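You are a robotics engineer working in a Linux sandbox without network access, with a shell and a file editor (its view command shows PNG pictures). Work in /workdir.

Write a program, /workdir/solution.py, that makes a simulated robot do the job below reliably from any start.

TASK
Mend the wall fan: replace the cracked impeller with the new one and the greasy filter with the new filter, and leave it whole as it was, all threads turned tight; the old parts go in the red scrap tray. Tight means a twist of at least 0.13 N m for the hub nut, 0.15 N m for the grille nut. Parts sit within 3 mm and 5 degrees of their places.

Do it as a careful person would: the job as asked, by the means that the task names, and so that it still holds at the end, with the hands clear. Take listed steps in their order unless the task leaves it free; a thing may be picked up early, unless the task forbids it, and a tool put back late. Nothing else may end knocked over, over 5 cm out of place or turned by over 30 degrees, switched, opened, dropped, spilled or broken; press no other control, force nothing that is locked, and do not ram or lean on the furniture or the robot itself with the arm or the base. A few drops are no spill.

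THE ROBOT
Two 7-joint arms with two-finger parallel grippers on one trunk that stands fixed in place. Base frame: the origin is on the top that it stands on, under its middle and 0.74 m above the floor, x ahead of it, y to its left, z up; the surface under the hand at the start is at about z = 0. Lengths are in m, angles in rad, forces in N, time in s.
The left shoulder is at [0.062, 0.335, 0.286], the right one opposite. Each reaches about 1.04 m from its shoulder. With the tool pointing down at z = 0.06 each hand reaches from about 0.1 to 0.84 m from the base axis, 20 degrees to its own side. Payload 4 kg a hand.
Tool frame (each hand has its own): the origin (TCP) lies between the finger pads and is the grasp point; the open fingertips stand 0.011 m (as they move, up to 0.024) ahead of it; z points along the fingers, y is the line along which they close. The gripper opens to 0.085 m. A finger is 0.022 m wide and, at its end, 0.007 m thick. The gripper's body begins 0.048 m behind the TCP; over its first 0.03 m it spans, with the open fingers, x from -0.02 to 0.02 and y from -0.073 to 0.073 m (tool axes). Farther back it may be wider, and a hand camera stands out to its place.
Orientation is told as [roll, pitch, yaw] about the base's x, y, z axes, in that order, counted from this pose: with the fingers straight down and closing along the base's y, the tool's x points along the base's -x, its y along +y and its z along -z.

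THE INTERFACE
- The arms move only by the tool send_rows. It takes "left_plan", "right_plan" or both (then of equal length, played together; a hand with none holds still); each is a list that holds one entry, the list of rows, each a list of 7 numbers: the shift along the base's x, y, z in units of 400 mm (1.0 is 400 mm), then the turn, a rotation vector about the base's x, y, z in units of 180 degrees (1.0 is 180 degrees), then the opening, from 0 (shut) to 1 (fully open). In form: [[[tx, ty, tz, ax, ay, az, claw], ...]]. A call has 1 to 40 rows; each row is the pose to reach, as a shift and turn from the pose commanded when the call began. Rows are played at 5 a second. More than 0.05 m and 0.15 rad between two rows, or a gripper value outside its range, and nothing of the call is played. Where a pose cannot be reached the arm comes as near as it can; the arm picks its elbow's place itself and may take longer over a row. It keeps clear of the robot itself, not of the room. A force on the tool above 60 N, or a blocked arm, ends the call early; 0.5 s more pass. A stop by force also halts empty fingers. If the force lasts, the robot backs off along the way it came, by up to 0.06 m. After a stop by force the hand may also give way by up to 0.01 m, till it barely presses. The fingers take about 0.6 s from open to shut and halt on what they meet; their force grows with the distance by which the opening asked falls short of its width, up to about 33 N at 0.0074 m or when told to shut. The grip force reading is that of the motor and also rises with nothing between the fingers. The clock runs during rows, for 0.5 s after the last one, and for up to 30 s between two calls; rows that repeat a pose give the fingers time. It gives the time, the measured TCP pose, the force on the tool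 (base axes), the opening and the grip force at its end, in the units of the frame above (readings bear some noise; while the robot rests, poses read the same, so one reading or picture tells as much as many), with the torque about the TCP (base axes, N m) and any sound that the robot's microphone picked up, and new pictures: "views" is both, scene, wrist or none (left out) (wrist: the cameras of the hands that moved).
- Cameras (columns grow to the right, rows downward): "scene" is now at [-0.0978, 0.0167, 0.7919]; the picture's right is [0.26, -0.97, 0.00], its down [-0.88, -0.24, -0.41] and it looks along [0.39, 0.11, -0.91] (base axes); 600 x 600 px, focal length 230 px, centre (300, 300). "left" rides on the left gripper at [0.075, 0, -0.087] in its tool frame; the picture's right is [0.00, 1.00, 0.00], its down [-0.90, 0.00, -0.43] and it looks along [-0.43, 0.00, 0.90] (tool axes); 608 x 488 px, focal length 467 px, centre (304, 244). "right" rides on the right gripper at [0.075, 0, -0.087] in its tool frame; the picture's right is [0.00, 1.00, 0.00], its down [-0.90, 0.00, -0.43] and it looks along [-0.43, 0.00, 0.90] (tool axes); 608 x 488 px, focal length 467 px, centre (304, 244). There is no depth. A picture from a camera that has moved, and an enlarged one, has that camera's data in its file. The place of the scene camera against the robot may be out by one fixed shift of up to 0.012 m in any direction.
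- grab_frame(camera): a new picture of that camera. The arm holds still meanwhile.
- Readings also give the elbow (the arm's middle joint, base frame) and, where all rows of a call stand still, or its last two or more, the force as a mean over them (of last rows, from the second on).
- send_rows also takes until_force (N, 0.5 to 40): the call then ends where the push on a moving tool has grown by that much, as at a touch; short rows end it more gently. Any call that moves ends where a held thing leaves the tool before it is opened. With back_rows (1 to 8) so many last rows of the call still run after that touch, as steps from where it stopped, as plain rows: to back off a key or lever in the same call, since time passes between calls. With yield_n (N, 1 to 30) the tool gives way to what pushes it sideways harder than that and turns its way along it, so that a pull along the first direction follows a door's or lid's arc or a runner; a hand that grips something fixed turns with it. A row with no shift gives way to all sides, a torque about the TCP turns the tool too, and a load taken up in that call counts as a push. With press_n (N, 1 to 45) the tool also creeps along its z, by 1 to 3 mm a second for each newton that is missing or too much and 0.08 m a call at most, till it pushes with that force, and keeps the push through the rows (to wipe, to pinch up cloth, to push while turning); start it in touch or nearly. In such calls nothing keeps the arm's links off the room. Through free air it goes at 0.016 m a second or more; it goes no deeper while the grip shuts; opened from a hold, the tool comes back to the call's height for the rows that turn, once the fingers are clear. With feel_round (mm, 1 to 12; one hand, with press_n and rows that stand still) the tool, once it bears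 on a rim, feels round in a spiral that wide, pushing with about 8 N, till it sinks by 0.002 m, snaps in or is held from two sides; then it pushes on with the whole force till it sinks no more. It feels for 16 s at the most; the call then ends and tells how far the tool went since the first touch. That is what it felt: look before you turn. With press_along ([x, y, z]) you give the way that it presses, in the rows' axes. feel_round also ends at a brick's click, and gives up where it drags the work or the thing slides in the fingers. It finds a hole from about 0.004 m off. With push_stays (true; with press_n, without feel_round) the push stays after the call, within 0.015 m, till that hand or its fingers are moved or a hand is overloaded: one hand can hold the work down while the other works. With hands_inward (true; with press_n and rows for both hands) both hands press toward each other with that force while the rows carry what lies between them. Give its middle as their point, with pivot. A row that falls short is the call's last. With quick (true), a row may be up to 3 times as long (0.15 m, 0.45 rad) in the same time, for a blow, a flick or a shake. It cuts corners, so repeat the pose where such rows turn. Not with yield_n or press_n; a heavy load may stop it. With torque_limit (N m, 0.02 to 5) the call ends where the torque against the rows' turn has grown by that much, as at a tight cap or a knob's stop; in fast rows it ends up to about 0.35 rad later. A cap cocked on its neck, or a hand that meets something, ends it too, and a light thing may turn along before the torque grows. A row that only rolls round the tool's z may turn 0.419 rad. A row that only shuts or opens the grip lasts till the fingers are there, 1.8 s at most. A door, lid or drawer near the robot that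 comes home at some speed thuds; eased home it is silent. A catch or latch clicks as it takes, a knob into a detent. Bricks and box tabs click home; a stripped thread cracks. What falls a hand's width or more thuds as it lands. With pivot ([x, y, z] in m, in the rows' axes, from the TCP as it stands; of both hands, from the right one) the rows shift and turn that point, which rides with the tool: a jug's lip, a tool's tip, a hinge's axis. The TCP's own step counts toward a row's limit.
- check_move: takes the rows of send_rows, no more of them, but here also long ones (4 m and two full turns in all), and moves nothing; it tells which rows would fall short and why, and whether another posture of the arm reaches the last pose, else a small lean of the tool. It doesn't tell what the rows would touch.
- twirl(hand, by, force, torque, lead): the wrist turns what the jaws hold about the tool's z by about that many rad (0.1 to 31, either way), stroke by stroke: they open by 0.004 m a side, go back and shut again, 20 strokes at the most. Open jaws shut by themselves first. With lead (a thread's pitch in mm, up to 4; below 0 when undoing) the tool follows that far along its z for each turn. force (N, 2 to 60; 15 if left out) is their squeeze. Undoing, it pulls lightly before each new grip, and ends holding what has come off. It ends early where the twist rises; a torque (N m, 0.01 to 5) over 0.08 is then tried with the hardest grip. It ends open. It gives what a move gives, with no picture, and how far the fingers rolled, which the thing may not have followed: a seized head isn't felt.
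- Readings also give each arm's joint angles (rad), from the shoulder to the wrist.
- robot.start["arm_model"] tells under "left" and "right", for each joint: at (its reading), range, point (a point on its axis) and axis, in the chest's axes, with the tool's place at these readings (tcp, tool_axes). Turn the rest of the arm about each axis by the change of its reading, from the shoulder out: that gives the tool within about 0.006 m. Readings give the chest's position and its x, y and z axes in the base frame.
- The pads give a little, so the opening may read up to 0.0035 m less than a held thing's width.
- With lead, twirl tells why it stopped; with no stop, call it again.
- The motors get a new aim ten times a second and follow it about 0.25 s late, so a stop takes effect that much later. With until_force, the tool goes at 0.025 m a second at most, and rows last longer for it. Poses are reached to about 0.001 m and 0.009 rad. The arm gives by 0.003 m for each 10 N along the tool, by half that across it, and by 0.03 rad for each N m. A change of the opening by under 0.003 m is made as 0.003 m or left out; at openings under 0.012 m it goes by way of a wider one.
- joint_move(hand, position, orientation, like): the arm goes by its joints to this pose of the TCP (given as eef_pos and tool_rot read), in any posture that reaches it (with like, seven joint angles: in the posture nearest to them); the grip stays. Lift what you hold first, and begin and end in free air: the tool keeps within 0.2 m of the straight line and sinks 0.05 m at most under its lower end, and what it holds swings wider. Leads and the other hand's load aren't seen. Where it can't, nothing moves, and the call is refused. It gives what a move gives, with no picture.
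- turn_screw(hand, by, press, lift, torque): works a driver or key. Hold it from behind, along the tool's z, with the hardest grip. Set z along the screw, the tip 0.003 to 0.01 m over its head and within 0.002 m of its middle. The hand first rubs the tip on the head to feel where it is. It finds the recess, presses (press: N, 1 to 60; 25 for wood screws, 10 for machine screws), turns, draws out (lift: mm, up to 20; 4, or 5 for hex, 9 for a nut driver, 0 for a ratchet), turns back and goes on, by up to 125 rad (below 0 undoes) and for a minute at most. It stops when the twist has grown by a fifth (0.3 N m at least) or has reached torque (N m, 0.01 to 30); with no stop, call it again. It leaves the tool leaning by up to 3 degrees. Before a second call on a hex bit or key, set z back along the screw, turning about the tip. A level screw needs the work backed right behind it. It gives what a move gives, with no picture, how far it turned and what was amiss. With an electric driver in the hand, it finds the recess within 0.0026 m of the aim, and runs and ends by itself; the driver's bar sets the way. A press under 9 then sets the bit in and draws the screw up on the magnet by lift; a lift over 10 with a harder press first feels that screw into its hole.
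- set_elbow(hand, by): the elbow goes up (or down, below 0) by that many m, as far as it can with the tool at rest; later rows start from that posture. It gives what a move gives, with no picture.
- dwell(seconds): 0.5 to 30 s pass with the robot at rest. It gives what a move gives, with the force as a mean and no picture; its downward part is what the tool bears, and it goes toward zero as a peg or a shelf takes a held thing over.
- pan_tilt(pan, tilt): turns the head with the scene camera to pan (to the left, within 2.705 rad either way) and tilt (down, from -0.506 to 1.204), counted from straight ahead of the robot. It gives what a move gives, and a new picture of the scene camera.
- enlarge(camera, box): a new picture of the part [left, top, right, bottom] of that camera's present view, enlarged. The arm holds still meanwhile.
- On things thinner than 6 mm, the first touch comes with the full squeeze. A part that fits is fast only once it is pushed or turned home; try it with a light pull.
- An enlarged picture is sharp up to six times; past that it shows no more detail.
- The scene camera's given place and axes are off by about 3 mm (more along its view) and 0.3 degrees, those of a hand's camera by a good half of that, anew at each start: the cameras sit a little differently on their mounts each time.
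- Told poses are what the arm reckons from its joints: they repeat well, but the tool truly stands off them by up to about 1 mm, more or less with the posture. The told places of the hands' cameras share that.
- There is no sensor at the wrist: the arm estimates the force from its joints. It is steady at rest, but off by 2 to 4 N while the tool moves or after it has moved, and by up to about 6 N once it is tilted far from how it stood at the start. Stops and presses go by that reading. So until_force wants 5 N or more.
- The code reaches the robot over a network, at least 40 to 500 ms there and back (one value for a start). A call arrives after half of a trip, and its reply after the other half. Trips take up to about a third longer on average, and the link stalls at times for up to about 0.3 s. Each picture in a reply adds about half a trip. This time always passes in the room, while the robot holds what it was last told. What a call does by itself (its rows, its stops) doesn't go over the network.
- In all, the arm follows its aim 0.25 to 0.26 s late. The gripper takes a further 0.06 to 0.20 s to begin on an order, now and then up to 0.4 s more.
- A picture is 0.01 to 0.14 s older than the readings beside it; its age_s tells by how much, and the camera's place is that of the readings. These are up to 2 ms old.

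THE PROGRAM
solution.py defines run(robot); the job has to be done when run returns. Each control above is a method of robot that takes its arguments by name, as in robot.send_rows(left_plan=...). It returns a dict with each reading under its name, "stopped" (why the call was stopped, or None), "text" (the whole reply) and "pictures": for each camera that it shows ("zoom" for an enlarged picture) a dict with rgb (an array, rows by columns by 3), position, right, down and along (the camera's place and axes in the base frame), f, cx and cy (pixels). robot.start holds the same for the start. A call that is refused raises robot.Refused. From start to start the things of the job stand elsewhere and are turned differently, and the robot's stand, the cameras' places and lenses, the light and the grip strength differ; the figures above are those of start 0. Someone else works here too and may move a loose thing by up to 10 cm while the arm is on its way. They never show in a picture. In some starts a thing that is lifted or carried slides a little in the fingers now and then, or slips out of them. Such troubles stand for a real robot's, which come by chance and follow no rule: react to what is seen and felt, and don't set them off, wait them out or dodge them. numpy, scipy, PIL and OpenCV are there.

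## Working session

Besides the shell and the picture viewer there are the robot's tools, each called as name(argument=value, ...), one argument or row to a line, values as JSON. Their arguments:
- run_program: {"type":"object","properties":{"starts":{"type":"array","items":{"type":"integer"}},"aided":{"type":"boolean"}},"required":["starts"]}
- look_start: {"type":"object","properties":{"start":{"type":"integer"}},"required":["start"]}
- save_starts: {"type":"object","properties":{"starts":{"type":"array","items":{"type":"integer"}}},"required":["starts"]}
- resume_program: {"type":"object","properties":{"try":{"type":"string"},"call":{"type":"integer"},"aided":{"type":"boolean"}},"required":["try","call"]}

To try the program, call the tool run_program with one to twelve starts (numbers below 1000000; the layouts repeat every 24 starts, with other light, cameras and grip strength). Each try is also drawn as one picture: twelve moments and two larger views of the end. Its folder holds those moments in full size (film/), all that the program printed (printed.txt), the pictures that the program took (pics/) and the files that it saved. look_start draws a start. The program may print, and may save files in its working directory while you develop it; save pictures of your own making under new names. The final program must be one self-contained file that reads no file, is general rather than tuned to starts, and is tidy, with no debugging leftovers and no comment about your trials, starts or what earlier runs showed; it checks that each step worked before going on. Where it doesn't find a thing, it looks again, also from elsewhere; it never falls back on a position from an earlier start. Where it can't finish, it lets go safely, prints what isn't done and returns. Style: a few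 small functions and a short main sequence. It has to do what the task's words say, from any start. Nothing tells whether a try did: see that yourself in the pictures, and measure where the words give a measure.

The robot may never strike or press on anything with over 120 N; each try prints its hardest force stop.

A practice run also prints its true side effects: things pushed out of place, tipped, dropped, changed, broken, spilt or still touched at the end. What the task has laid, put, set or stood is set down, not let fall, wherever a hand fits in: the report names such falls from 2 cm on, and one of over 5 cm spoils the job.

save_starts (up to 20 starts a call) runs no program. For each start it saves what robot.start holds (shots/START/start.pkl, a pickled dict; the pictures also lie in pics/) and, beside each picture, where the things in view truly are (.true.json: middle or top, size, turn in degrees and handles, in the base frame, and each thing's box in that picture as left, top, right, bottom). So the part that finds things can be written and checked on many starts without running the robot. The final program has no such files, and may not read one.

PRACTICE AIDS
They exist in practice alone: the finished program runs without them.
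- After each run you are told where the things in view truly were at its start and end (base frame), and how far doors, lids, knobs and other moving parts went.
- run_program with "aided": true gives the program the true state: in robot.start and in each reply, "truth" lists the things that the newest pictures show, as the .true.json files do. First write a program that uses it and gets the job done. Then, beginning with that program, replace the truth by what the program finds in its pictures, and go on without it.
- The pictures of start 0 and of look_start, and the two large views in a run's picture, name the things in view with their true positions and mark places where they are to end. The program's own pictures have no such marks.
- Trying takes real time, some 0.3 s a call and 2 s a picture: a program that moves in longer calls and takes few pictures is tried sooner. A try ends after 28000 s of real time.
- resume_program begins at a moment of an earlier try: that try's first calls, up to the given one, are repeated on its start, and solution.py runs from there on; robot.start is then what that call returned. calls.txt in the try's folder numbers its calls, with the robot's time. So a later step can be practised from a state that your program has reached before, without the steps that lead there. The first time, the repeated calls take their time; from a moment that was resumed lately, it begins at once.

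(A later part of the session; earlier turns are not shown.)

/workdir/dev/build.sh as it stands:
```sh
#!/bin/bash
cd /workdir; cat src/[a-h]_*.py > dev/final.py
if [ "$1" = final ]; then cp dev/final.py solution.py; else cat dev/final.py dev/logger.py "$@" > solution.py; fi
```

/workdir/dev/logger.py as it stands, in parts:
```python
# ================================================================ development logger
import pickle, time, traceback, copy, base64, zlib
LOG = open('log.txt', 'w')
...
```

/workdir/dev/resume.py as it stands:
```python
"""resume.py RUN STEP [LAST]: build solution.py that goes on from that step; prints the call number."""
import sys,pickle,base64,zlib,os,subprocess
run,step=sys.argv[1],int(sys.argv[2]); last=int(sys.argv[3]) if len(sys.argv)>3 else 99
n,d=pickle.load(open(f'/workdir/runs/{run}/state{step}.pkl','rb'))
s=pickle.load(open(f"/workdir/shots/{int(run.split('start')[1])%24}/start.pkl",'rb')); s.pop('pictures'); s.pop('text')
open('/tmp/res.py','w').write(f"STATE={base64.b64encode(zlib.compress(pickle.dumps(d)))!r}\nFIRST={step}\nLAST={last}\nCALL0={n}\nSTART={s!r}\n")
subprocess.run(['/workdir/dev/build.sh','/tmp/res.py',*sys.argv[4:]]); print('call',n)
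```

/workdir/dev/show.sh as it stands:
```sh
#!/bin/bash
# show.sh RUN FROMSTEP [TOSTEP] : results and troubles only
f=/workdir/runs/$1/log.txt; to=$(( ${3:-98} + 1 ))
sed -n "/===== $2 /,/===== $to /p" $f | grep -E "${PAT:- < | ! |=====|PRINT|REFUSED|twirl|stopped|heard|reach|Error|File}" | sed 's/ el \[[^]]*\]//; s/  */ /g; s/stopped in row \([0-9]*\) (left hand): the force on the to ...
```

resume_program(
  try="037_start2",
  call=40,
  aided=true,
)

```text
start 2: the program ran to its end; ended at 279 s after 36 calls; force stops 0; side effects: wf nut1 is still touched; picture: runs/042_start2/film.png
truly, at the start (base frame, m): fan housing middle [0.287, 0.478, 0.055], turned -126.0 degrees; new impeller middle [0.374, 0.281, 0.012], turned -76.0 degrees; new filter middle [0.248, 0.046, 0.011], turned -160.0 degrees; fan grille middle [0.287, 0.478, 0.097], turned -126.0 degrees; grille nut middle [0.331, 0.538, 0.107], turned -126.0 degrees; grille nut middle [0.244, 0.418, 0.107], turned -126.0 degrees; greasy filter middle [0.287, 0.478, 0.083], turned -126.0 degrees; red scrap tray top [0.566, 0.481, 0.004], turned -135.0 degrees; leaflet middle [0.6, 0.217, 0.133], turned -135.0 degrees; red scrap tray middle [0.566, 0.481, 0.013], turned -135.0 degrees
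truly, at the end (base frame, m): fan housing middle [0.284, 0.487, 0.055], turned -81.0 degrees; new impeller middle [0.374, 0.281, 0.012], turned -76.0 degrees; new filter middle [0.248, 0.046, 0.011], turned -160.0 degrees; fan grille middle [0.284, 0.487, 0.097], turned -81.0 degrees; grille nut middle [0.279, 0.195, 0.026], turned -52.0 degrees; greasy filter middle [0.284, 0.487, 0.083], turned -81.0 degrees; red scrap tray top [0.566, 0.481, 0.004], turned -135.0 degrees; leaflet middle [0.6, 0.217, 0.133], turned -135.0 degrees; red scrap tray middle [0.566, 0.481, 0.013], turned -135.0 degrees
ess, 0.012, part.period if part.radius else 0)[:1]
                       ~~~~~~^^^^^^^^^^^^^^^^^^^^^^^^^^^^^^^^^^^^^^^^^^^^^^^^^^^^^^^^^^^^^^^^^^^^^
  File "solution.py", line 320, in search
    return [carried(pose, flat, near) for pose in search(view.moved(near, flat), outline, flat, radius, period)]
                                                         ~~~~~~~~~~^^^^^^^^^^^^
  File "solution.py", line 234, in moved
    view, turn = copy(self), attitude(after) * attitude(before).inv()
                 ~~~~^^^^^^
TypeError: 'module' object is not callable. Did you mean: 'copy.copy(...)'?
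```

```bash
cd /workdir && sed -i 's/import pickle, time, traceback, copy, base64, zlib/import pickle, time, traceback, base64, zlib/' dev/logger.py; PAT='\. | < ' W=210 dev/show.sh 042_start2 3 | head -36
```

```text
[ 41 80.1] . send_ left_=15 (295.4 413.1 216.4 | -2.829 0.000 0.002) f [-1.0, -0.8, -1.2] tz 0.07 w 0.0603 
[ 42 80.1] < spot fan z0.000 r0.194 [0.92, 0.47, 0.49, 0.35] (283.6 486.3 0.3 | 1.726) ERR (-0.4 -0.7 0.3) yaw -0.1 tilt 0
[ 42 80.1] < spot grille nut z0.099 r0.006 [0.89] (295.2 413.0 99.4 | 1.726) ERR (0.2 -1.0 0.4) yaw -0.0 tilt 0
[ 43 82.6] . send_ left_=1 (295.0 413.4 215.6 | -2.822 -0.002 0.003) f [-0.6, -0.6, -0.9] tz 0.11 w 0.0403 
[ 44 83.4] . send_ left_=1 (295.8 412.5 215.6 | -2.822 0.005 -0.009) f [-1.3, 0.1, -0.5] tz -0.07 w 0.0403 
[ 45 87.7] . send_ left_=18 until=7 (294.2 412.9 125.5 | -2.822 -0.003 0.004) f [0.0, 0.4, 1.5] tz -0.05 w 0.0403 
[ 45 87.7] < lower goal (295.2 413.0 105.9 | -2.823) height -0.4
[ 46 87.7] < spot grille nut z0.099 r0.005 [0.88] (295.0 413.5 99.0 | 1.726) ERR (-0.0 -0.5 -0.0) yaw -0.0 tilt 0
[ 47 92.1] . send_ left_=17 (295.6 413.3 126.1 | 1.658 0.002 0.002) f [-0.9, -1.2, -0.6] tz -0.05 w 0.0403 
[ 48 104.2] . twirl by=-3.6 lead=-1.0 force=20 (295.5 413.6 126.6 | -1.023 0.000 0.002) f [-0.9, -0.2, -0.6] tz -0.04 w 0.0397 fingers rolled: -3.595 | strokes: 2
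[ 49 108.3] . send_ left_=17 (294.7 413.7 126.3 | 1.663 -0.003 -0.002) f [0.3, -0.2, 0.1] tz -0.07 w 0.0397 
[ 50 120.7] . twirl by=-3.6 lead=-1.0 force=20 (296.0 413.1 126.7 | -1.019 0.000 -0.002) f [0.6, 0.4, 0.7] tz -0.09 w 0.0403 fingers rolled: -3.595 | strokes: 2
[ 51 124.8] . send_ left_=17 (295.9 413.6 126.8 | 1.660 0.002 0.001) f [0.0, -0.7, 0.4] tz 0.07 w 0.0403 
[ 52 137.0] . twirl by=-3.6 lead=-1.0 force=20 (295.8 413.5 127.2 | -1.025) f [1.0, -0.5, -0.1] tz -0.12 w 0.0397 fingers rolled: -3.595 | strokes: 2
[ 53 141.2] . send_ left_=17 (295.6 413.6 126.9 | 1.663 0.000 -0.003) f [1.2, -0.3, 0.4] tz -0.03 w 0.0397 
[ 54 153.7] . twirl by=-3.6 lead=-1.0 force=20 (295.9 413.3 127.7 | -1.016 0.002 -0.002) f [-0.3, -1.3, 0.1] tz 0.0 w 0.0391 fingers rolled: -3.595 | strokes: 2
[ 55 157.9] . send_ left_=17 (296.2 413.8 128.1 | 1.655 -0.004 0.002) f [-0.7, -0.5, 0.0] tz -0.04 w 0.0391 
[ 56 170.4] . twirl by=-3.6 lead=-1.0 force=20 (295.9 413.6 128.7 | -1.024 -0.002 0.000) f [-0.2, -0.9, -0.1] tz 0.04 w 0.0409 fingers rolled: -3.595 | strokes: 2
[ 57 174.5] . send_ left_=17 (295.7 413.3 128.3 | 1.661 0.002 -0.004) f [0.4, 0.2, -0.2] tz -0.03 w 0.0409 
[ 58 186.9] . twirl by=-3.6 lead=-1.0 force=20 (295.7 413.9 129.0 | -1.022 -0.002 0.000) f [-0.7, 0.2, 0.1] tz 0.05 w 0.0391 fingers rolled: -3.595 | strokes: 2
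[ 59 191.1] . send_ left_=17 (295.6 413.9 129.0 | 1.660 -0.002 -0.002) f [0.5, -0.1, -0.9] tz -0.02 w 0.0391 
[ 60 203.6] . twirl by=-3.6 lead=-1.0 force=20 (295.9 413.1 129.7 | -1.022 -0.003 0.000) f [-0.6, -0.4, -0.2] tz -0.09 w 0.0409 fingers rolled: -3.595 | strokes: 2
[ 61 207.8] . send_ left_=17 (296.0 412.6 129.3 | 1.660 -0.002 -0.004) f [-0.7, -0.9, 0.4] tz -0.13 w 0.0409 
[ 62 220.2] . twirl by=-3.6 lead=-1.0 force=20 (296.0 413.1 130.0 | -1.021 -0.001 0.000) f [-0.5, -0.3, -0.3] tz -0.11 w 0.0391 fingers rolled: -3.595 | strokes: 2
[ 63 224.3] . send_ left_=17 (295.9 412.7 129.7 | 1.660 0.000 -0.005) f [0.1, -0.3, 1.0] tz -0.07 w 0.0391 
[ 64 236.8] . twirl by=-3.6 lead=-1.0 force=20 (295.6 414.0 130.3 | -1.018 -0.002 -0.003) f [0.1, -1.5, -1.2] tz 0.07 w 0.0391 fingers rolled: -3.595 | strokes: 2
[ 65 240.9] . send_ left_=17 (295.9 413.8 130.3 | 1.662 0.002 0.002) f [0.6, -0.6, 0.4] tz -0.04 w 0.0391 
[ 66 253.1] . twirl by=-3.6 lead=-1.0 force=20 (296.1 413.4 130.8 | -1.019 -0.004 0.002) f [0.1, 0.4, 0.0] tz -0.02 w 0.0397 fingers rolled: -3.595 | strokes: 2
[ 67 257.2] . send_ left_=17 (295.1 413.4 131.4 | 1.662 -0.003 -0.002) f [0.8, 0.1, 0.0] tz -0.1 w 0.0397 
[ 68 267.5] . twirl by=-3.6 lead=-1.0 force=20 (295.7 413.8 136.7 | -1.021 -0.004 0.002) f [0.4, -0.1, -1.3] tz -0.12 w 0.0267 fingers rolled: -3.595 | strokes: 2 | stopped: it has come off its thread and is st
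[ 69 268.4] . send_ left_=1 (295.6 413.8 136.6 | -1.021 -0.004 0.002) f [0.5, -0.5, -1.2] tz -0.11 w 0.0267 
[ 70 268.4] < measure_hold grille nut [0.94, 0.91, 0.94] (295.6 413.0 109.8 | 1.726) ERR (-0.4 -1.0 -0.2) yaw 0.0 tilt 0 off (0.5 -0.5 -6.8)
[ 71 270.6] . send_ left_=6 until=10 (296.6 414.1 162.1 | -1.019 -0.005 0.002) f [-1.0, -0.9, -0.7] tz -0.09 w 0.0267 
[ 72 271.8] . send_ left_=1 (296.1 414.0 166.8 | -1.021 -0.003 0.002) f [-0.5, -0.1, -0.9] tz -0.07 w 0.0267 
[ 73 275.3] . send_ left_=14 (279.2 194.7 45.1 | -2.431 -0.005 0.003) f [-0.4, 0.4, -0.1] tz 0.04 w 0.0267 
[ 74 277.2] . joint (279.2 194.3 45.0 | -2.429 -0.005 0.005) f [-0.6, -0.6, -0.2] tz -0.01 w 0.0267 
```

```bash
cd /workdir && python3 dev/resume.py 037_start2 3 3 dev/tip.py
```

```text
call 40
```

resume_program(
  try="037_start2",
  call=40,
  aided=true,
)

```text
start 2: the program ran to its end; ended at 500 s after 161 calls; force stops 0; side effects: wf nut1 is still touched; picture: runs/043_start2/film.png
truly, at the start (base frame, m): fan housing middle [0.287, 0.478, 0.055], turned -126.0 degrees; new impeller middle [0.374, 0.281, 0.012], turned -76.0 degrees; new filter middle [0.248, 0.046, 0.011], turned -160.0 degrees; fan grille middle [0.287, 0.478, 0.097], turned -126.0 degrees; grille nut middle [0.331, 0.538, 0.107], turned -126.0 degrees; grille nut middle [0.244, 0.418, 0.107], turned -126.0 degrees; greasy filter middle [0.287, 0.478, 0.083], turned -126.0 degrees; red scrap tray top [0.566, 0.481, 0.004], turned -135.0 degrees; leaflet middle [0.6, 0.217, 0.133], turned -135.0 degrees; red scrap tray middle [0.566, 0.481, 0.013], turned -135.0 degrees
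truly, at the end (base frame, m): fan housing middle [0.284, 0.487, 0.055], turned -81.0 degrees; new impeller middle [0.374, 0.281, 0.012], turned -76.0 degrees; new filter middle [0.248, 0.046, 0.011], turned -160.0 degrees; fan grille middle [0.284, 0.487, 0.097], turned -81.0 degrees; grille nut middle [0.273, 0.56, 0.107], turned -81.0 degrees; grille nut middle [0.129, -0.01, 0.021], turned 34.0 degrees; greasy filter middle [0.284, 0.487, 0.083], turned -81.0 degrees
tipped 1 ([0.124, -0.1, 0.013], 90)
tipped 2 ([0.129, -0.097, 0.008], 180)
[201 500s step 3] Trouble: there is no place for the grille nut
[201 500s step 4] Not done: take off the first grille nut; take off the second grille nut; take off the grille; scrap the greasy
```

```bash
cd /workdir && PAT='\. | < |SHOT|TIPP| ! | > (tip|pick|set_)' W=200 dev/show.sh 043_start2 3 | sed -n '/^\[ *\(10[4-9]\|1[1-9][0-9]\|20[0-9]\) /p' | grep -v "joint" | cut -c1-190 | head -120
```

```text
[ 109 335.1] < spot grille nut z0.000 r0.120 [0.94, 0.0, 0.0, 0.0] (119.9 -105.0 2.0 | 0.790) ERR (-0.1 -1.0 2.0) yaw -0.0 tilt 0
[ 110 336.8] . send_ left_=1 (132.3 -93.0 131.5 | 0.787 1.051 -0.003) f [0.8, -2.2, -0.2] tz -0.22 w 0.0403 
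[ 111 337.7] . send_ left_=1 (132.0 -92.9 131.8 | 0.787 1.049 -0.004) f [1.4, -2.0, -0.6] tz -0.22 w 0.0403 
[ 112 342.8] . send_ left_=22 until=7 (132.2 -91.9 22.9 | 0.787 1.051 -0.005) f [1.3, -2.5, 1.9] tz -0.24 w 0.0403 
[ 112 342.8] < lower goal (119.9 -105.0 13.8 | -5.493 1.050 0.000) height -0.8
[ 113 342.8] < spot grille nut z0.002 r0.005 [0.93] (119.9 -104.8 0.6 | 0.790) ERR (-0.1 -0.8 0.6) yaw -0.0 tilt 0
[ 114 344.1] . send_ left_=1 (132.0 -91.7 23.2 | 0.787 1.051 -0.004) f [1.1, -2.7, 2.1] tz -0.21 w 0.0264 
[ 115 344.1] < measure_hold grille nut [0.85, 0.85, 0.87] (119.1 -104.9 -0.6 | 0.790) ERR (0.1 -0.9 -0.6) yaw -0.0 tilt 0 off (11.5 -0.1 -7.8)
[ 116 350.2] . send_ left_=14 (113.2 -111.4 43.3 | 0.790 -0.524 0.000) f [-1.2, 0.5, -1.3] tz -0.14 w 0.0264 
[ 117 351.9] . send_ left_=1 (113.1 -111.2 44.2 | 0.790 -0.524 0.000) f [-0.6, 0.3, -0.9] tz -0.1 w 0.0264 
[ 118 354.0] . send_ left_=8 until=7 (112.9 -110.4 31.3 | 0.782 -0.515 0.004) f [-1.2, 0.5, 1.9] tz -0.07 w 0.0264 touch 7
[ 118 354.0] < lower goal (119.8 -104.1 11.4 | -5.496 -0.521 0.000) height 2.5
[ 119 355.1] . send_ left_=1 (113.0 -110.5 31.1 | 0.782 -0.515 0.004) f [-0.8, 0.4, 1.2] tz -0.08 w 0.0403 
[ 120 356.8] . send_ left_=5 (112.8 -110.8 121.7 | 0.782 -0.513 0.002) f [-1.1, 0.5, -1.2] tz -0.25 w 0.0403 
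[ 121 359.7] . send_ left_=10 (122.2 -123.9 130.2 | 1.710 0.000 0.003) f [0.2, -1.1, -0.5] tz -0.08 w 0.0705 
[ 122 359.7] < spot grille nut z0.000 r0.120 [0.88, 0.0, 0.0, 0.0] (120.7 -103.2 1.0 | -2.366) ERR (-3.3 -3.2 -4.0) yaw -90.5 tilt 90
[ 122 359.7] TIPPED 1 (120.7 -103.2 1.0 | -2.366) ([0.124, -0.1, 0.013], 90)
[ 123 361.4] . send_ left_=1 (124.3 -122.6 129.3 | 1.709 -0.005 -0.005) f [0.1, -1.4, 0.4] tz -0.01 w 0.0705 
[ 124 361.4] SHOT 1 ['0.49 z-2', '0.88 z1 y-0.00', '0.43 z0'] ([0.124, -0.1, 0.013], 90)
[ 125 365.7] . send_ left_=12 (139.9 -100.9 130.5 | -3.030 0.002 0.002) f [-1.1, -1.5, -0.2] tz -0.12 w 0.0705 
[ 129 370.9] SHOT 1 ['0.36 z-1', '0.95 z0 y0.02', '0.27 z-0'] ([0.124, -0.1, 0.013], 90)
[ 130 374.4] . send_ left_=11 (121.4 -106.0 130.8 | 1.852 -0.003 -0.002) f [-0.3, -0.9, 0.1] tz -0.09 w 0.0705 
[ 133 380.1] . send_ left_=12 (102.9 -111.7 220.2 | 0.448 0.000 -0.004) f [-0.6, -1.4, -1.3] tz -0.1 w 0.0705 
[ 136 383.1] SHOT 1 ['0.48 z-0', '0.93 z-0 y0.00', '0.49 z-1'] ([0.124, -0.1, 0.013], 90)
[ 137 387.7] . send_ left_=17 (135.8 -115.4 280.5 | 2.450 0.005 0.002) f [0.0, -1.1, -0.9] tz -0.25 w 0.0705 
[ 140 390.8] SHOT 1 ['0.53 z-0', '1.00 z-1 y-0.00', '0.41 z-0'] ([0.124, -0.1, 0.013], 90)
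[ 141 395.8] . send_ left_=19 (139.6 -84.8 131.8 | 0.777 1.056 0.002) f [0.6, -3.2, 0.1] tz -0.34 w 0.0705 
[ 148 404.0] < spot grille nut z0.000 r0.120 [0.49, 0.0, 0.0, 0.88, 0.0, 0.0, 0.43, 0.0, 0.0, 0.36, 0.0, 0.0, 0.95, 0.0, 0.0, 0.27, 0.0, 0.0, 0.48, 0.0, 0.0, 0.93, 0.0, 0.0, 0.49, 0.0, 0.0, 
[ 149 406.0] . send_ left_=1 (140.3 -85.3 131.7 | 0.783 1.051 0.009) f [0.8, -1.7, 0.8] tz -0.14 w 0.0516 
[ 150 406.9] . send_ left_=1 (139.5 -84.5 131.9 | 0.783 1.051 0.009) f [0.6, -1.8, 0.8] tz -0.08 w 0.0516 
[ 151 412.0] . send_ left_=22 until=7 (140.6 -85.0 23.4 | 0.770 1.053 -0.009) f [0.5, -2.0, 1.2] tz -0.11 w 0.0516 
[ 151 412.0] < lower goal (127.6 -96.9 13.8 | -5.507 1.050 0.000) height -0.3
[ 152 412.0] < spot grille nut z0.000 r0.005 [0.88] (121.6 -102.6 0.2 | -2.355) ERR (-2.4 -2.6 -4.8) yaw -90.0 tilt 90
[ 153 414.1] . send_ left_=1 (140.6 -85.0 23.6 | 0.768 1.052 -0.009) f [0.4, -2.0, 1.6] tz -0.12 w 0.0264 
[ 154 414.1] < measure_hold grille nut [0.31, 0.81, 0.87] (121.9 -104.1 -0.1 | -2.384 -0.026 0.032) ERR (-2.1 -2.7 -5.1) yaw -90.6 tilt 90 off (7.3 -0.4 -14.9)
[ 155 419.7] . send_ left_=14 (121.4 -104.9 44.7 | 0.770 -0.523 -0.005) f [-1.8, 0.9, -0.1] tz -0.36 w 0.0264 
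[ 156 420.6] . send_ left_=1 (120.3 -103.1 43.7 | 0.768 -0.522 -0.003) f [-1.4, 0.6, 0.1] tz -0.3 w 0.0264 
[ 157 422.9] . send_ left_=8 until=7 (121.4 -104.5 30.9 | 0.763 -0.524 0.007) f [-1.0, 0.2, 0.2] tz -0.09 w 0.0264 touch 8
[ 157 422.9] < lower goal (128.2 -97.2 11.4 | -5.515 -0.521 0.000) height 2.2
[ 158 424.1] . send_ left_=1 (121.5 -104.5 30.8 | 0.765 -0.524 0.007) f [-1.1, 0.1, 0.0] tz -0.1 w 0.0403 
[ 159 425.8] . send_ left_=5 (121.4 -104.3 121.4 | 0.765 -0.522 0.005) f [-1.6, 1.1, -0.7] tz -0.43 w 0.0403 
[ 160 428.9] . send_ left_=11 (131.8 -117.5 130.0 | 1.735 -0.002 0.004) f [-0.7, 0.0, -1.4] tz -0.17 w 0.0705 
[ 163 431.6] < spot grille nut z0.000 r0.120 [0.96, 0.0, 0.0, 0.0] (128.6 -98.5 1.8 | -5.517) ERR (-0.4 -1.5 1.8) yaw 0.0 tilt 180
[ 163 431.6] TIPPED 2 (128.6 -98.5 1.8 | -5.517) ([0.129, -0.097, 0.008], 180)
[ 164 433.0] . send_ left_=1 (131.3 -118.4 130.0 | 1.733 -0.003 0.004) f [-0.3, 0.1, -0.1] tz -0.18 w 0.0705 
[ 165 433.0] SHOT 2 ['0.71 z-3', '0.47 z-0 y1.68', '1.00 z2'] ([0.129, -0.097, 0.008], 180)
[ 166 436.5] . send_ left_=12 (148.2 -96.0 130.3 | -3.016 0.004 0.000) f [-0.5, -0.7, -0.7] tz -0.14 w 0.0705 
[ 169 439.3] SHOT 2 ['0.73 z-3', '0.51 z-1 y1.31', '0.94 z2'] ([0.129, -0.097, 0.008], 180)
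[ 170 442.6] . send_ left_=11 (130.2 -102.2 130.4 | 1.868 0.003 -0.007) f [0.6, -0.2, 0.8] tz -0.04 w 0.0705 
[ 173 448.5] . send_ left_=12 (110.5 -107.5 219.9 | 0.471 0.004 -0.002) f [-0.6, -0.5, -0.6] tz -0.08 w 0.0705 
[ 176 451.3] SHOT 2 ['0.81 z-2', '0.65 z0 y1.94', '0.96 z1'] ([0.129, -0.097, 0.008], 180)
[ 177 455.9] . send_ left_=17 (144.7 -110.8 280.9 | 2.473 0.002 -0.002) f [-0.3, -0.9, -0.3] tz -0.15 w 0.0705 
[ 180 458.7] SHOT 2 ['0.79 z-1', '0.51 z-0 y0.93', '1.00 z1'] ([0.129, -0.097, 0.008], 180)
[ 181 458.7] < spot_fallen grille nut lie 2 r0.120 [1.0, 1.0, 1.0, 0.96, 0.94, 0.81] (128.7 -98.7 1.7 | -5.517) ERR (-0.3 -1.7 1.7) yaw 0.0 tilt 180
[ 181 458.7] > pick grille nut 
[ 182 464.1] . send_ left_=5 (129.5 -98.9 118.1 | 2.339 0.001 -0.002) f [-0.3, -0.3, 0.2] tz -0.14 w 0.0705 
[ 183 464.1] < spot_fallen grille nut lie 2 r0.120 [1.0, 0.71, 0.44, 0.37, 0.18, 0.16] (128.8 -98.7 2.8 | -5.517) ERR (-0.2 -1.7 2.8) yaw 0.0 tilt 180
[ 184 467.7] . send_ left_=1 (127.9 -98.6 117.9 | 2.340 0.001 -0.002) f [0.3, -0.4, 0.2] tz -0.18 w 0.0513 
[ 185 468.5] . send_ left_=1 (129.2 -98.9 118.0 | 2.340 -0.002 0.007) f [-0.5, -0.2, 0.1] tz -0.11 w 0.0513 
[ 186 472.8] . send_ left_=18 until=7 (128.6 -98.5 28.9 | 2.332 0.000 -0.002) f [-0.4, -1.0, 1.5] tz -0.02 w 0.0513 
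[ 186 472.8] < lower goal (128.8 -98.7 9.3 | -3.946) height -0.4
[ 187 472.8] < spot grille nut z0.003 r0.005 [0.0] None
[ 188 474.5] . send_ left_=3 (128.6 -98.6 119.3 | 2.332 0.002 0.000) f [0.3, 0.0, -2.0] tz -0.15 w 0.0513 
[ 189 476.9] . send_ left_=1 (128.9 -98.6 118.7 | 2.340 0.002 -0.002) f [0.4, 0.0, -2.0] tz -0.13 w 0.0713 
[ 190 476.9] < spot_fallen grille nut lie 2 r0.120 [0.46, 0.39, 0.38, 0.19, 0.19, 0.0] None
[ 191 480.5] . send_ left_=8 (147.8 -104.0 280.0 | 2.871 -0.003 0.002) f [-0.2, -1.2, -1.7] tz -0.15 w 0.0713 
[ 192 480.5] < spot_fallen grille nut lie 2 r0.250 [1.0, 0.75, 0.53, 0.42, 0.36, 0.34] (128.7 -11.4 0.2 | -5.517) ERR (-0.3 -1.4 0.2) yaw 0.0 tilt 180
[ 193 487.4] . send_ left_=8 (134.0 -15.5 117.8 | 2.333 -0.073 -0.002) f [-0.3, -1.1, -0.2] tz -0.09 w 0.0713 
[ 194 487.4] < spot_fallen grille nut lie 2 r0.120 [1.0, 0.71, 0.44, 0.21, 0.21, 0.19] (129.3 -11.4 2.1 | -5.517) ERR (0.3 -1.4 2.1) yaw 0.0 tilt 180
[ 195 491.0] . send_ left_=1 (133.4 -16.7 117.7 | 2.337 -0.085 0.004) f [0.7, -0.9, -0.4] tz -0.09 w 0.0513 
[ 196 491.9] . send_ left_=1 (134.0 -16.2 117.7 | 2.337 -0.084 -0.005) f [0.2, -1.3, -0.5] tz -0.16 w 0.0513 
[ 197 496.1] . send_ left_=18 until=7 (133.8 -16.0 28.7 | 2.337 -0.077 -0.005) f [-0.4, -0.9, 1.4] tz -0.13 w 0.0513 
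[ 197 496.1] < lower goal (132.8 -15.0 9.4 | -3.946 -0.080 0.000) height -0.7
[ 198 496.1] < spot grille nut z0.002 r0.005 [0.79] (129.3 -11.2 1.7 | -5.517) ERR (0.3 -1.2 1.7) yaw 0.0 tilt 180
[ 199 498.2] . send_ left_=1 (134.1 -16.2 28.9 | 2.342 -0.077 0.004) f [-0.8, -0.6, 0.8] tz -0.1 w 0.0264 
[ 200 498.2] < measure_hold grille nut [0.28, 0.68, 0.68] (128.4 -11.5 1.6 | -5.517) ERR (-0.6 -0.5 1.6) yaw 0.0 tilt 180 off (5.2 0.7 -7.8)
[ 201 499.8] . send_ left_=3 until=10 (133.8 -16.1 41.6 | 2.342 -0.077 0.004) f [-0.7, -1.1, -1.0] tz -0.25 w 0.0264 
[ 201 499.8] > set_down 
[ 201 499.8] ! set_down Trouble('there is no place for the grille nut')
```

```bash
cd /workdir; ls; wc -l src/*.py; cat src/a_head.py src/b_parts.py
```

```text
dev
keep
pics
runs
shots
solution.py
src
start0
   64 src/a_head.py
  149 src/b_parts.py
  169 src/c_see.py
  140 src/d_arm.py
  171 src/e_bench.py
  128 src/f_plan.py
  224 src/g_handle.py
  269 src/h_steps.py
 1314 total
"""Mend the wall fan: take it apart, scrap the old filter and impeller, fit the new ones, close it again.

The left arm does the work while the right one is held up out of its way. Every part is found by fitting its
outline to the pictures, and every step is checked and, if need be, done again. Lengths are in m, angles in rad.
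A pose is [x, y, z, yaw, pitch, roll]: of a thing's foot, or of the point where a hand's pads pinch.
"""
from contextlib import suppress
from copy import copy
from dataclasses import dataclass
from itertools import product

import cv2
import numpy as np
from scipy import ndimage, optimize
from scipy.spatial.transform import Rotation

PI = np.pi
UP = np.array([0, 0, 1, 0, 0, 0])
YAW = np.array([0, 0, 0, 1, 0, 0])


class Trouble(Exception):
    """A step did not go as it should."""


def wrap(angle, period=2 * PI):
    return (angle + period / 2) % period - period / 2


def turned(xy, angle):
    """The points xy turned by the angle about the vertical."""
    x, y = np.moveaxis(np.asarray(xy, float), -1, 0)
    return np.stack([x * np.cos(angle) - y * np.sin(angle), x * np.sin(angle) + y * np.cos(angle)], -1)


def attitude(pose):
    return Rotation.from_euler('ZYX', pose[..., 3:6])


def placed(points, pose):
    """Points that ride with a pose (or with each of many poses), in the base frame."""
    return np.asarray(points, float) @ attitude(pose).as_matrix().swapaxes(-1, -2) + pose[..., None, :3]


def carried(pose, before, after):
    """Where a pose ends up if it is fixed to another that goes from `before` to `after`."""
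    turn = attitude(after) * attitude(before).inv()
    angles = (turn * attitude(pose)).as_euler('ZYX')
    yaw = pose[3] + after[3] - before[3]
    return np.r_[after[:3] + turn.apply(pose[:3] - before[:3]), yaw + wrap(angles[0] - yaw), angles[1:]]


def level(xy, z=0.0, yaw=0.0):
    return np.array([xy[0], xy[1], z, yaw, 0, 0])


def levelled(pose):
    return level(pose, *pose[2:4])


def apart(a, b):
    """The distance between two places as seen from above."""
    return np.linalg.norm(a[..., :2] - b[..., :2], axis=-1)


# ---------------------------------------------------------------- the things and what they look like

# Weights of red, green and blue under which a thing stands out from what lies beside it.
LIGHT, PALE, BLUE, RED, OLIVE, WOOD = np.array(
    [[.33, .33, .33], [-.6, 0, 1], [-.4, 0, .4], [.6, -.8, 0], [-1.1, 2, -.9], [-.3, 1, -.7]])
STUDS = 0.074


def edges(corners, colour, top, bottom=None, step=0.005):
    """Samples [x, y, top, bottom, outward normal, colour] along a line that has that colour on its left.

    Where its side faces the camera, an edge is seen at the height `bottom`, else at `top`.
    """
    corners, rows = np.c_[corners, np.broadcast_to(top, len(corners))], []
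    for a, b in zip(corners, corners[1:]):
        count = int(np.ceil(apart(a, b) / step))
        for x, y, z in a + (b - a) * (np.arange(count)[:, None] + 0.5) / count:
            rows.append([x, y, z, z if bottom is None else bottom, *turned((b - a)[:2] / apart(a, b), -PI / 2), *colour])
    return np.array(rows)


def box(half_x, half_y, y=0.0):
    return np.array([(1, -1), (1, 1), (-1, 1), (-1, -1), (1, -1)]) * (half_x, half_y) + (0, y)


def ring(radius):
    return turned([radius * 1.005, 0], np.linspace(0, 2 * PI, 33))


def grille_outline(top):
    slots = [(side * (a + b) / 2, (b - a) / 2) for a, b in ((.0195, .0255), (.0325, .0395), (.0465, .0535), (.0605, .066))
             for side in (-1, 1)]
    sides = [edges(box(0.064, half, y), -LIGHT, top, step=0.008) for y, half in slots]
    ends = [edges([(x, y - x / 40), (x, y + x / 40)], -LIGHT, top, step=0.001) for y, _ in slots for x in (-0.064, 0.064)]
    return np.vstack([edges(box(0.085, 0.085), PALE, top, 0), *sides, *ends])


def filter_outline(colour):
    pads = np.vstack([edges(box(0.055, 0.026, y), colour, 0.006) for y in (-0.029, 0.029)])
    return pads[np.linalg.norm(pads[:, :2], axis=1) > 0.028]


def impeller_outline(colour, with_bore):
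    blade = np.array([(.0226, -.0084, .0055), (.0458, -.0155, .0028), (.0508, -.0126, .0037), (.0529, -.0008, .0079),
                      (.0511, .0098, .0115), (.0464, .0127, .0119), (.0231, .0077, .0100)])
    blades = [edges(turned(blade[:, :2], k * 2 * PI / 7), colour, blade[:, 2]) for k in range(7)]
    return np.vstack(blades + [edges(ring(0.0043)[::2], -LIGHT, 0.0245)] * with_bore)


def side_outline(profile, colour):
    """Of a nut with these radii at these heights that lies on its side, its top toward x."""
    half = np.array([(z - 0.0114, -radius) for radius, z in profile])
    rows = edges(np.vstack([half, half[::-1] * (1, -1), half[:1]]), colour, 0, step=0.002)
    radii = np.interp(rows[:, 0], half[:, 0], -half[:, 1])
    rows[:, 2:4] = radii.max() + np.outer(np.sqrt(np.maximum(radii ** 2 - rows[:, 1] ** 2, 0.05 * radii ** 2)), (1, -1))
    return rows


CLOSED_FAN = grille_outline(0.099)
OPEN_FAN = np.vstack([edges(box(0.085, 0.085), PALE, 0.079, 0), edges(box(0.064, 0.064), -LIGHT, 0.079)])


@dataclass(eq=False)
class Thing:
    """Something on the table. Its footprint is a box with these half sizes, widened all round by the radius."""
    name: str
    half: tuple
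    radius: float
    height: float
    outline: np.ndarray = None
    period: float = PI          # turned by this it looks the same; 0 if it is round
    pinch: float = 0.0          # how far over its foot the pads hold it
    width: float = 0.0          # how wide it is there
    seat: tuple = None          # its place in the fan: how far along the line of the studs, and how high
    pitch: float = 0.0          # of its thread
    travel: float = 0.0         # how far it goes down its thread
    ramp: float = 1e-6          # how far behind its front it reaches its height
    lies: tuple = ()            # a nut's outlines when it stands, lies on its side and lies upside down
    lie: int = 0                # which of these it does
    fitted: bool = False
    pose: np.ndarray = None

    def set_lie(self, lie):
        if self.lies:
            self.lie, self.outline, self.period = lie, self.lies[lie], 2 * PI * (lie == 1)
            self.half, self.radius = ((self.width / 2,) * 2, 0) if lie else ((0, 0), self.width / 2)

    def pinch_at(self, lean):
        """How high a leaning hand holds it, so that the lower corner of the fingertips stays clear."""
        return self.pinch + 0.011 * abs(np.sin(lean)) - 0.0045 * (1 - np.cos(lean))

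    def own(self, xy):
        return turned(xy[..., :2] - self.pose[:2], -self.pose[3])

    def distance(self, xy):
        return np.linalg.norm(np.maximum(abs(self.own(xy)) - self.half, 0), axis=-1) - self.radius

    def holds(self, xy, margin=0.0):
        return (abs(self.own(xy)) <= np.array(self.half) - margin).all(-1)

    def top_at(self, xy, margin):
        share = np.clip((self.own(xy)[..., 0] + self.half[0] + self.radius + margin) / self.ramp, 0, 1)
        return np.where(self.distance(xy) < margin, self.pose[2] + self.height * share, -np.inf)

    def footprint(self, z=0.0, margin=0.0):
        """Own points all over its footprint."""
        if self.radius:
            xy = np.vstack([ring(self.radius + margin)[::3], (0, 0)])
        else:
            xy = np.stack(np.meshgrid(*[np.linspace(-h - margin, h + margin, 5) for h in self.half]), -1).reshape(-1, 2)
        return np.c_[xy, np.full(len(xy), z)]

    def hull(self, pose, margin):
        """Points that enclose it when it is at this pose."""
        front = self.footprint(0, margin)
        back = front[front[:, 0] + self.half[0] + self.radius + 2 * margin > self.ramp] + (0, 0, self.height)
        return placed(np.vstack([front, back]), pose)


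def make_filter(name, colour, fitted):
    return Thing(name, (0.062, 0.062), 0, 0.021, filter_outline(colour), PI, 0.012, 0.012, (0, 0.072), fitted=fitted)


def make_impeller(name, colour, fitted):
    return Thing(name, (0, 0), 0.053, 0.024, impeller_outline(colour, not fitted), 2 * PI / 7, 0.018, 0.040, (0, 0.028), fitted=fitted)


def make_grille_nut(x):
    colour = -0.7 * LIGHT
    bore = edges(ring(0.0037)[::2], colour, 0.016)
    lies = (np.vstack([edges(ring(0.0132), colour, 0.016, 0.006), bore]),
            side_outline([(0.0085, 0), (0.0085, 0.004), (0.0132, 0.006), (0.0132, 0.016)], colour),
            np.vstack([edges(ring(0.0132), colour, 0.010, 0), bore]))
    return Thing('grille nut', (0, 0), 0.0135, 0.016, lies[0], 0, 0.0065, 0.027, (x, 0.099), 0.001, 0.0061, lies=lies, fitted=True)


def make_hub_nut():
    lies = (edges(ring(0.0128), RED, 0.0145, 0),
            side_outline([(0.0128, 0), (0.0128, 0.0135), (0.009, 0.0163), (0.004, 0.018)], RED),
            np.vstack([edges(ring(0.0128), RED, 0.018, 0.004), edges(ring(0.004)[::2], -LIGHT, 0.018)]))
    return Thing('hub nut', (0, 0), 0.013, 0.018, lies[0], 0, 0.0065, 0.026, (0, 0.052), 0.00125, 0.0068, lies=lies, fitted=True)


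def make_leaflet():
    corners = [(0.051, 0.21), (-0.0965, 0.21), (-0.0965, -0.21), (0.051, -0.21), (0.051, 0.21)]
    outline = edges(corners, PALE, [0.265, 0, 0, 0.265, 0.265], step=0.008)
    return Thing('leaflet', (0.0965, 0.21), 0, 0.265, outline, 2 * PI, ramp=0.147)
```

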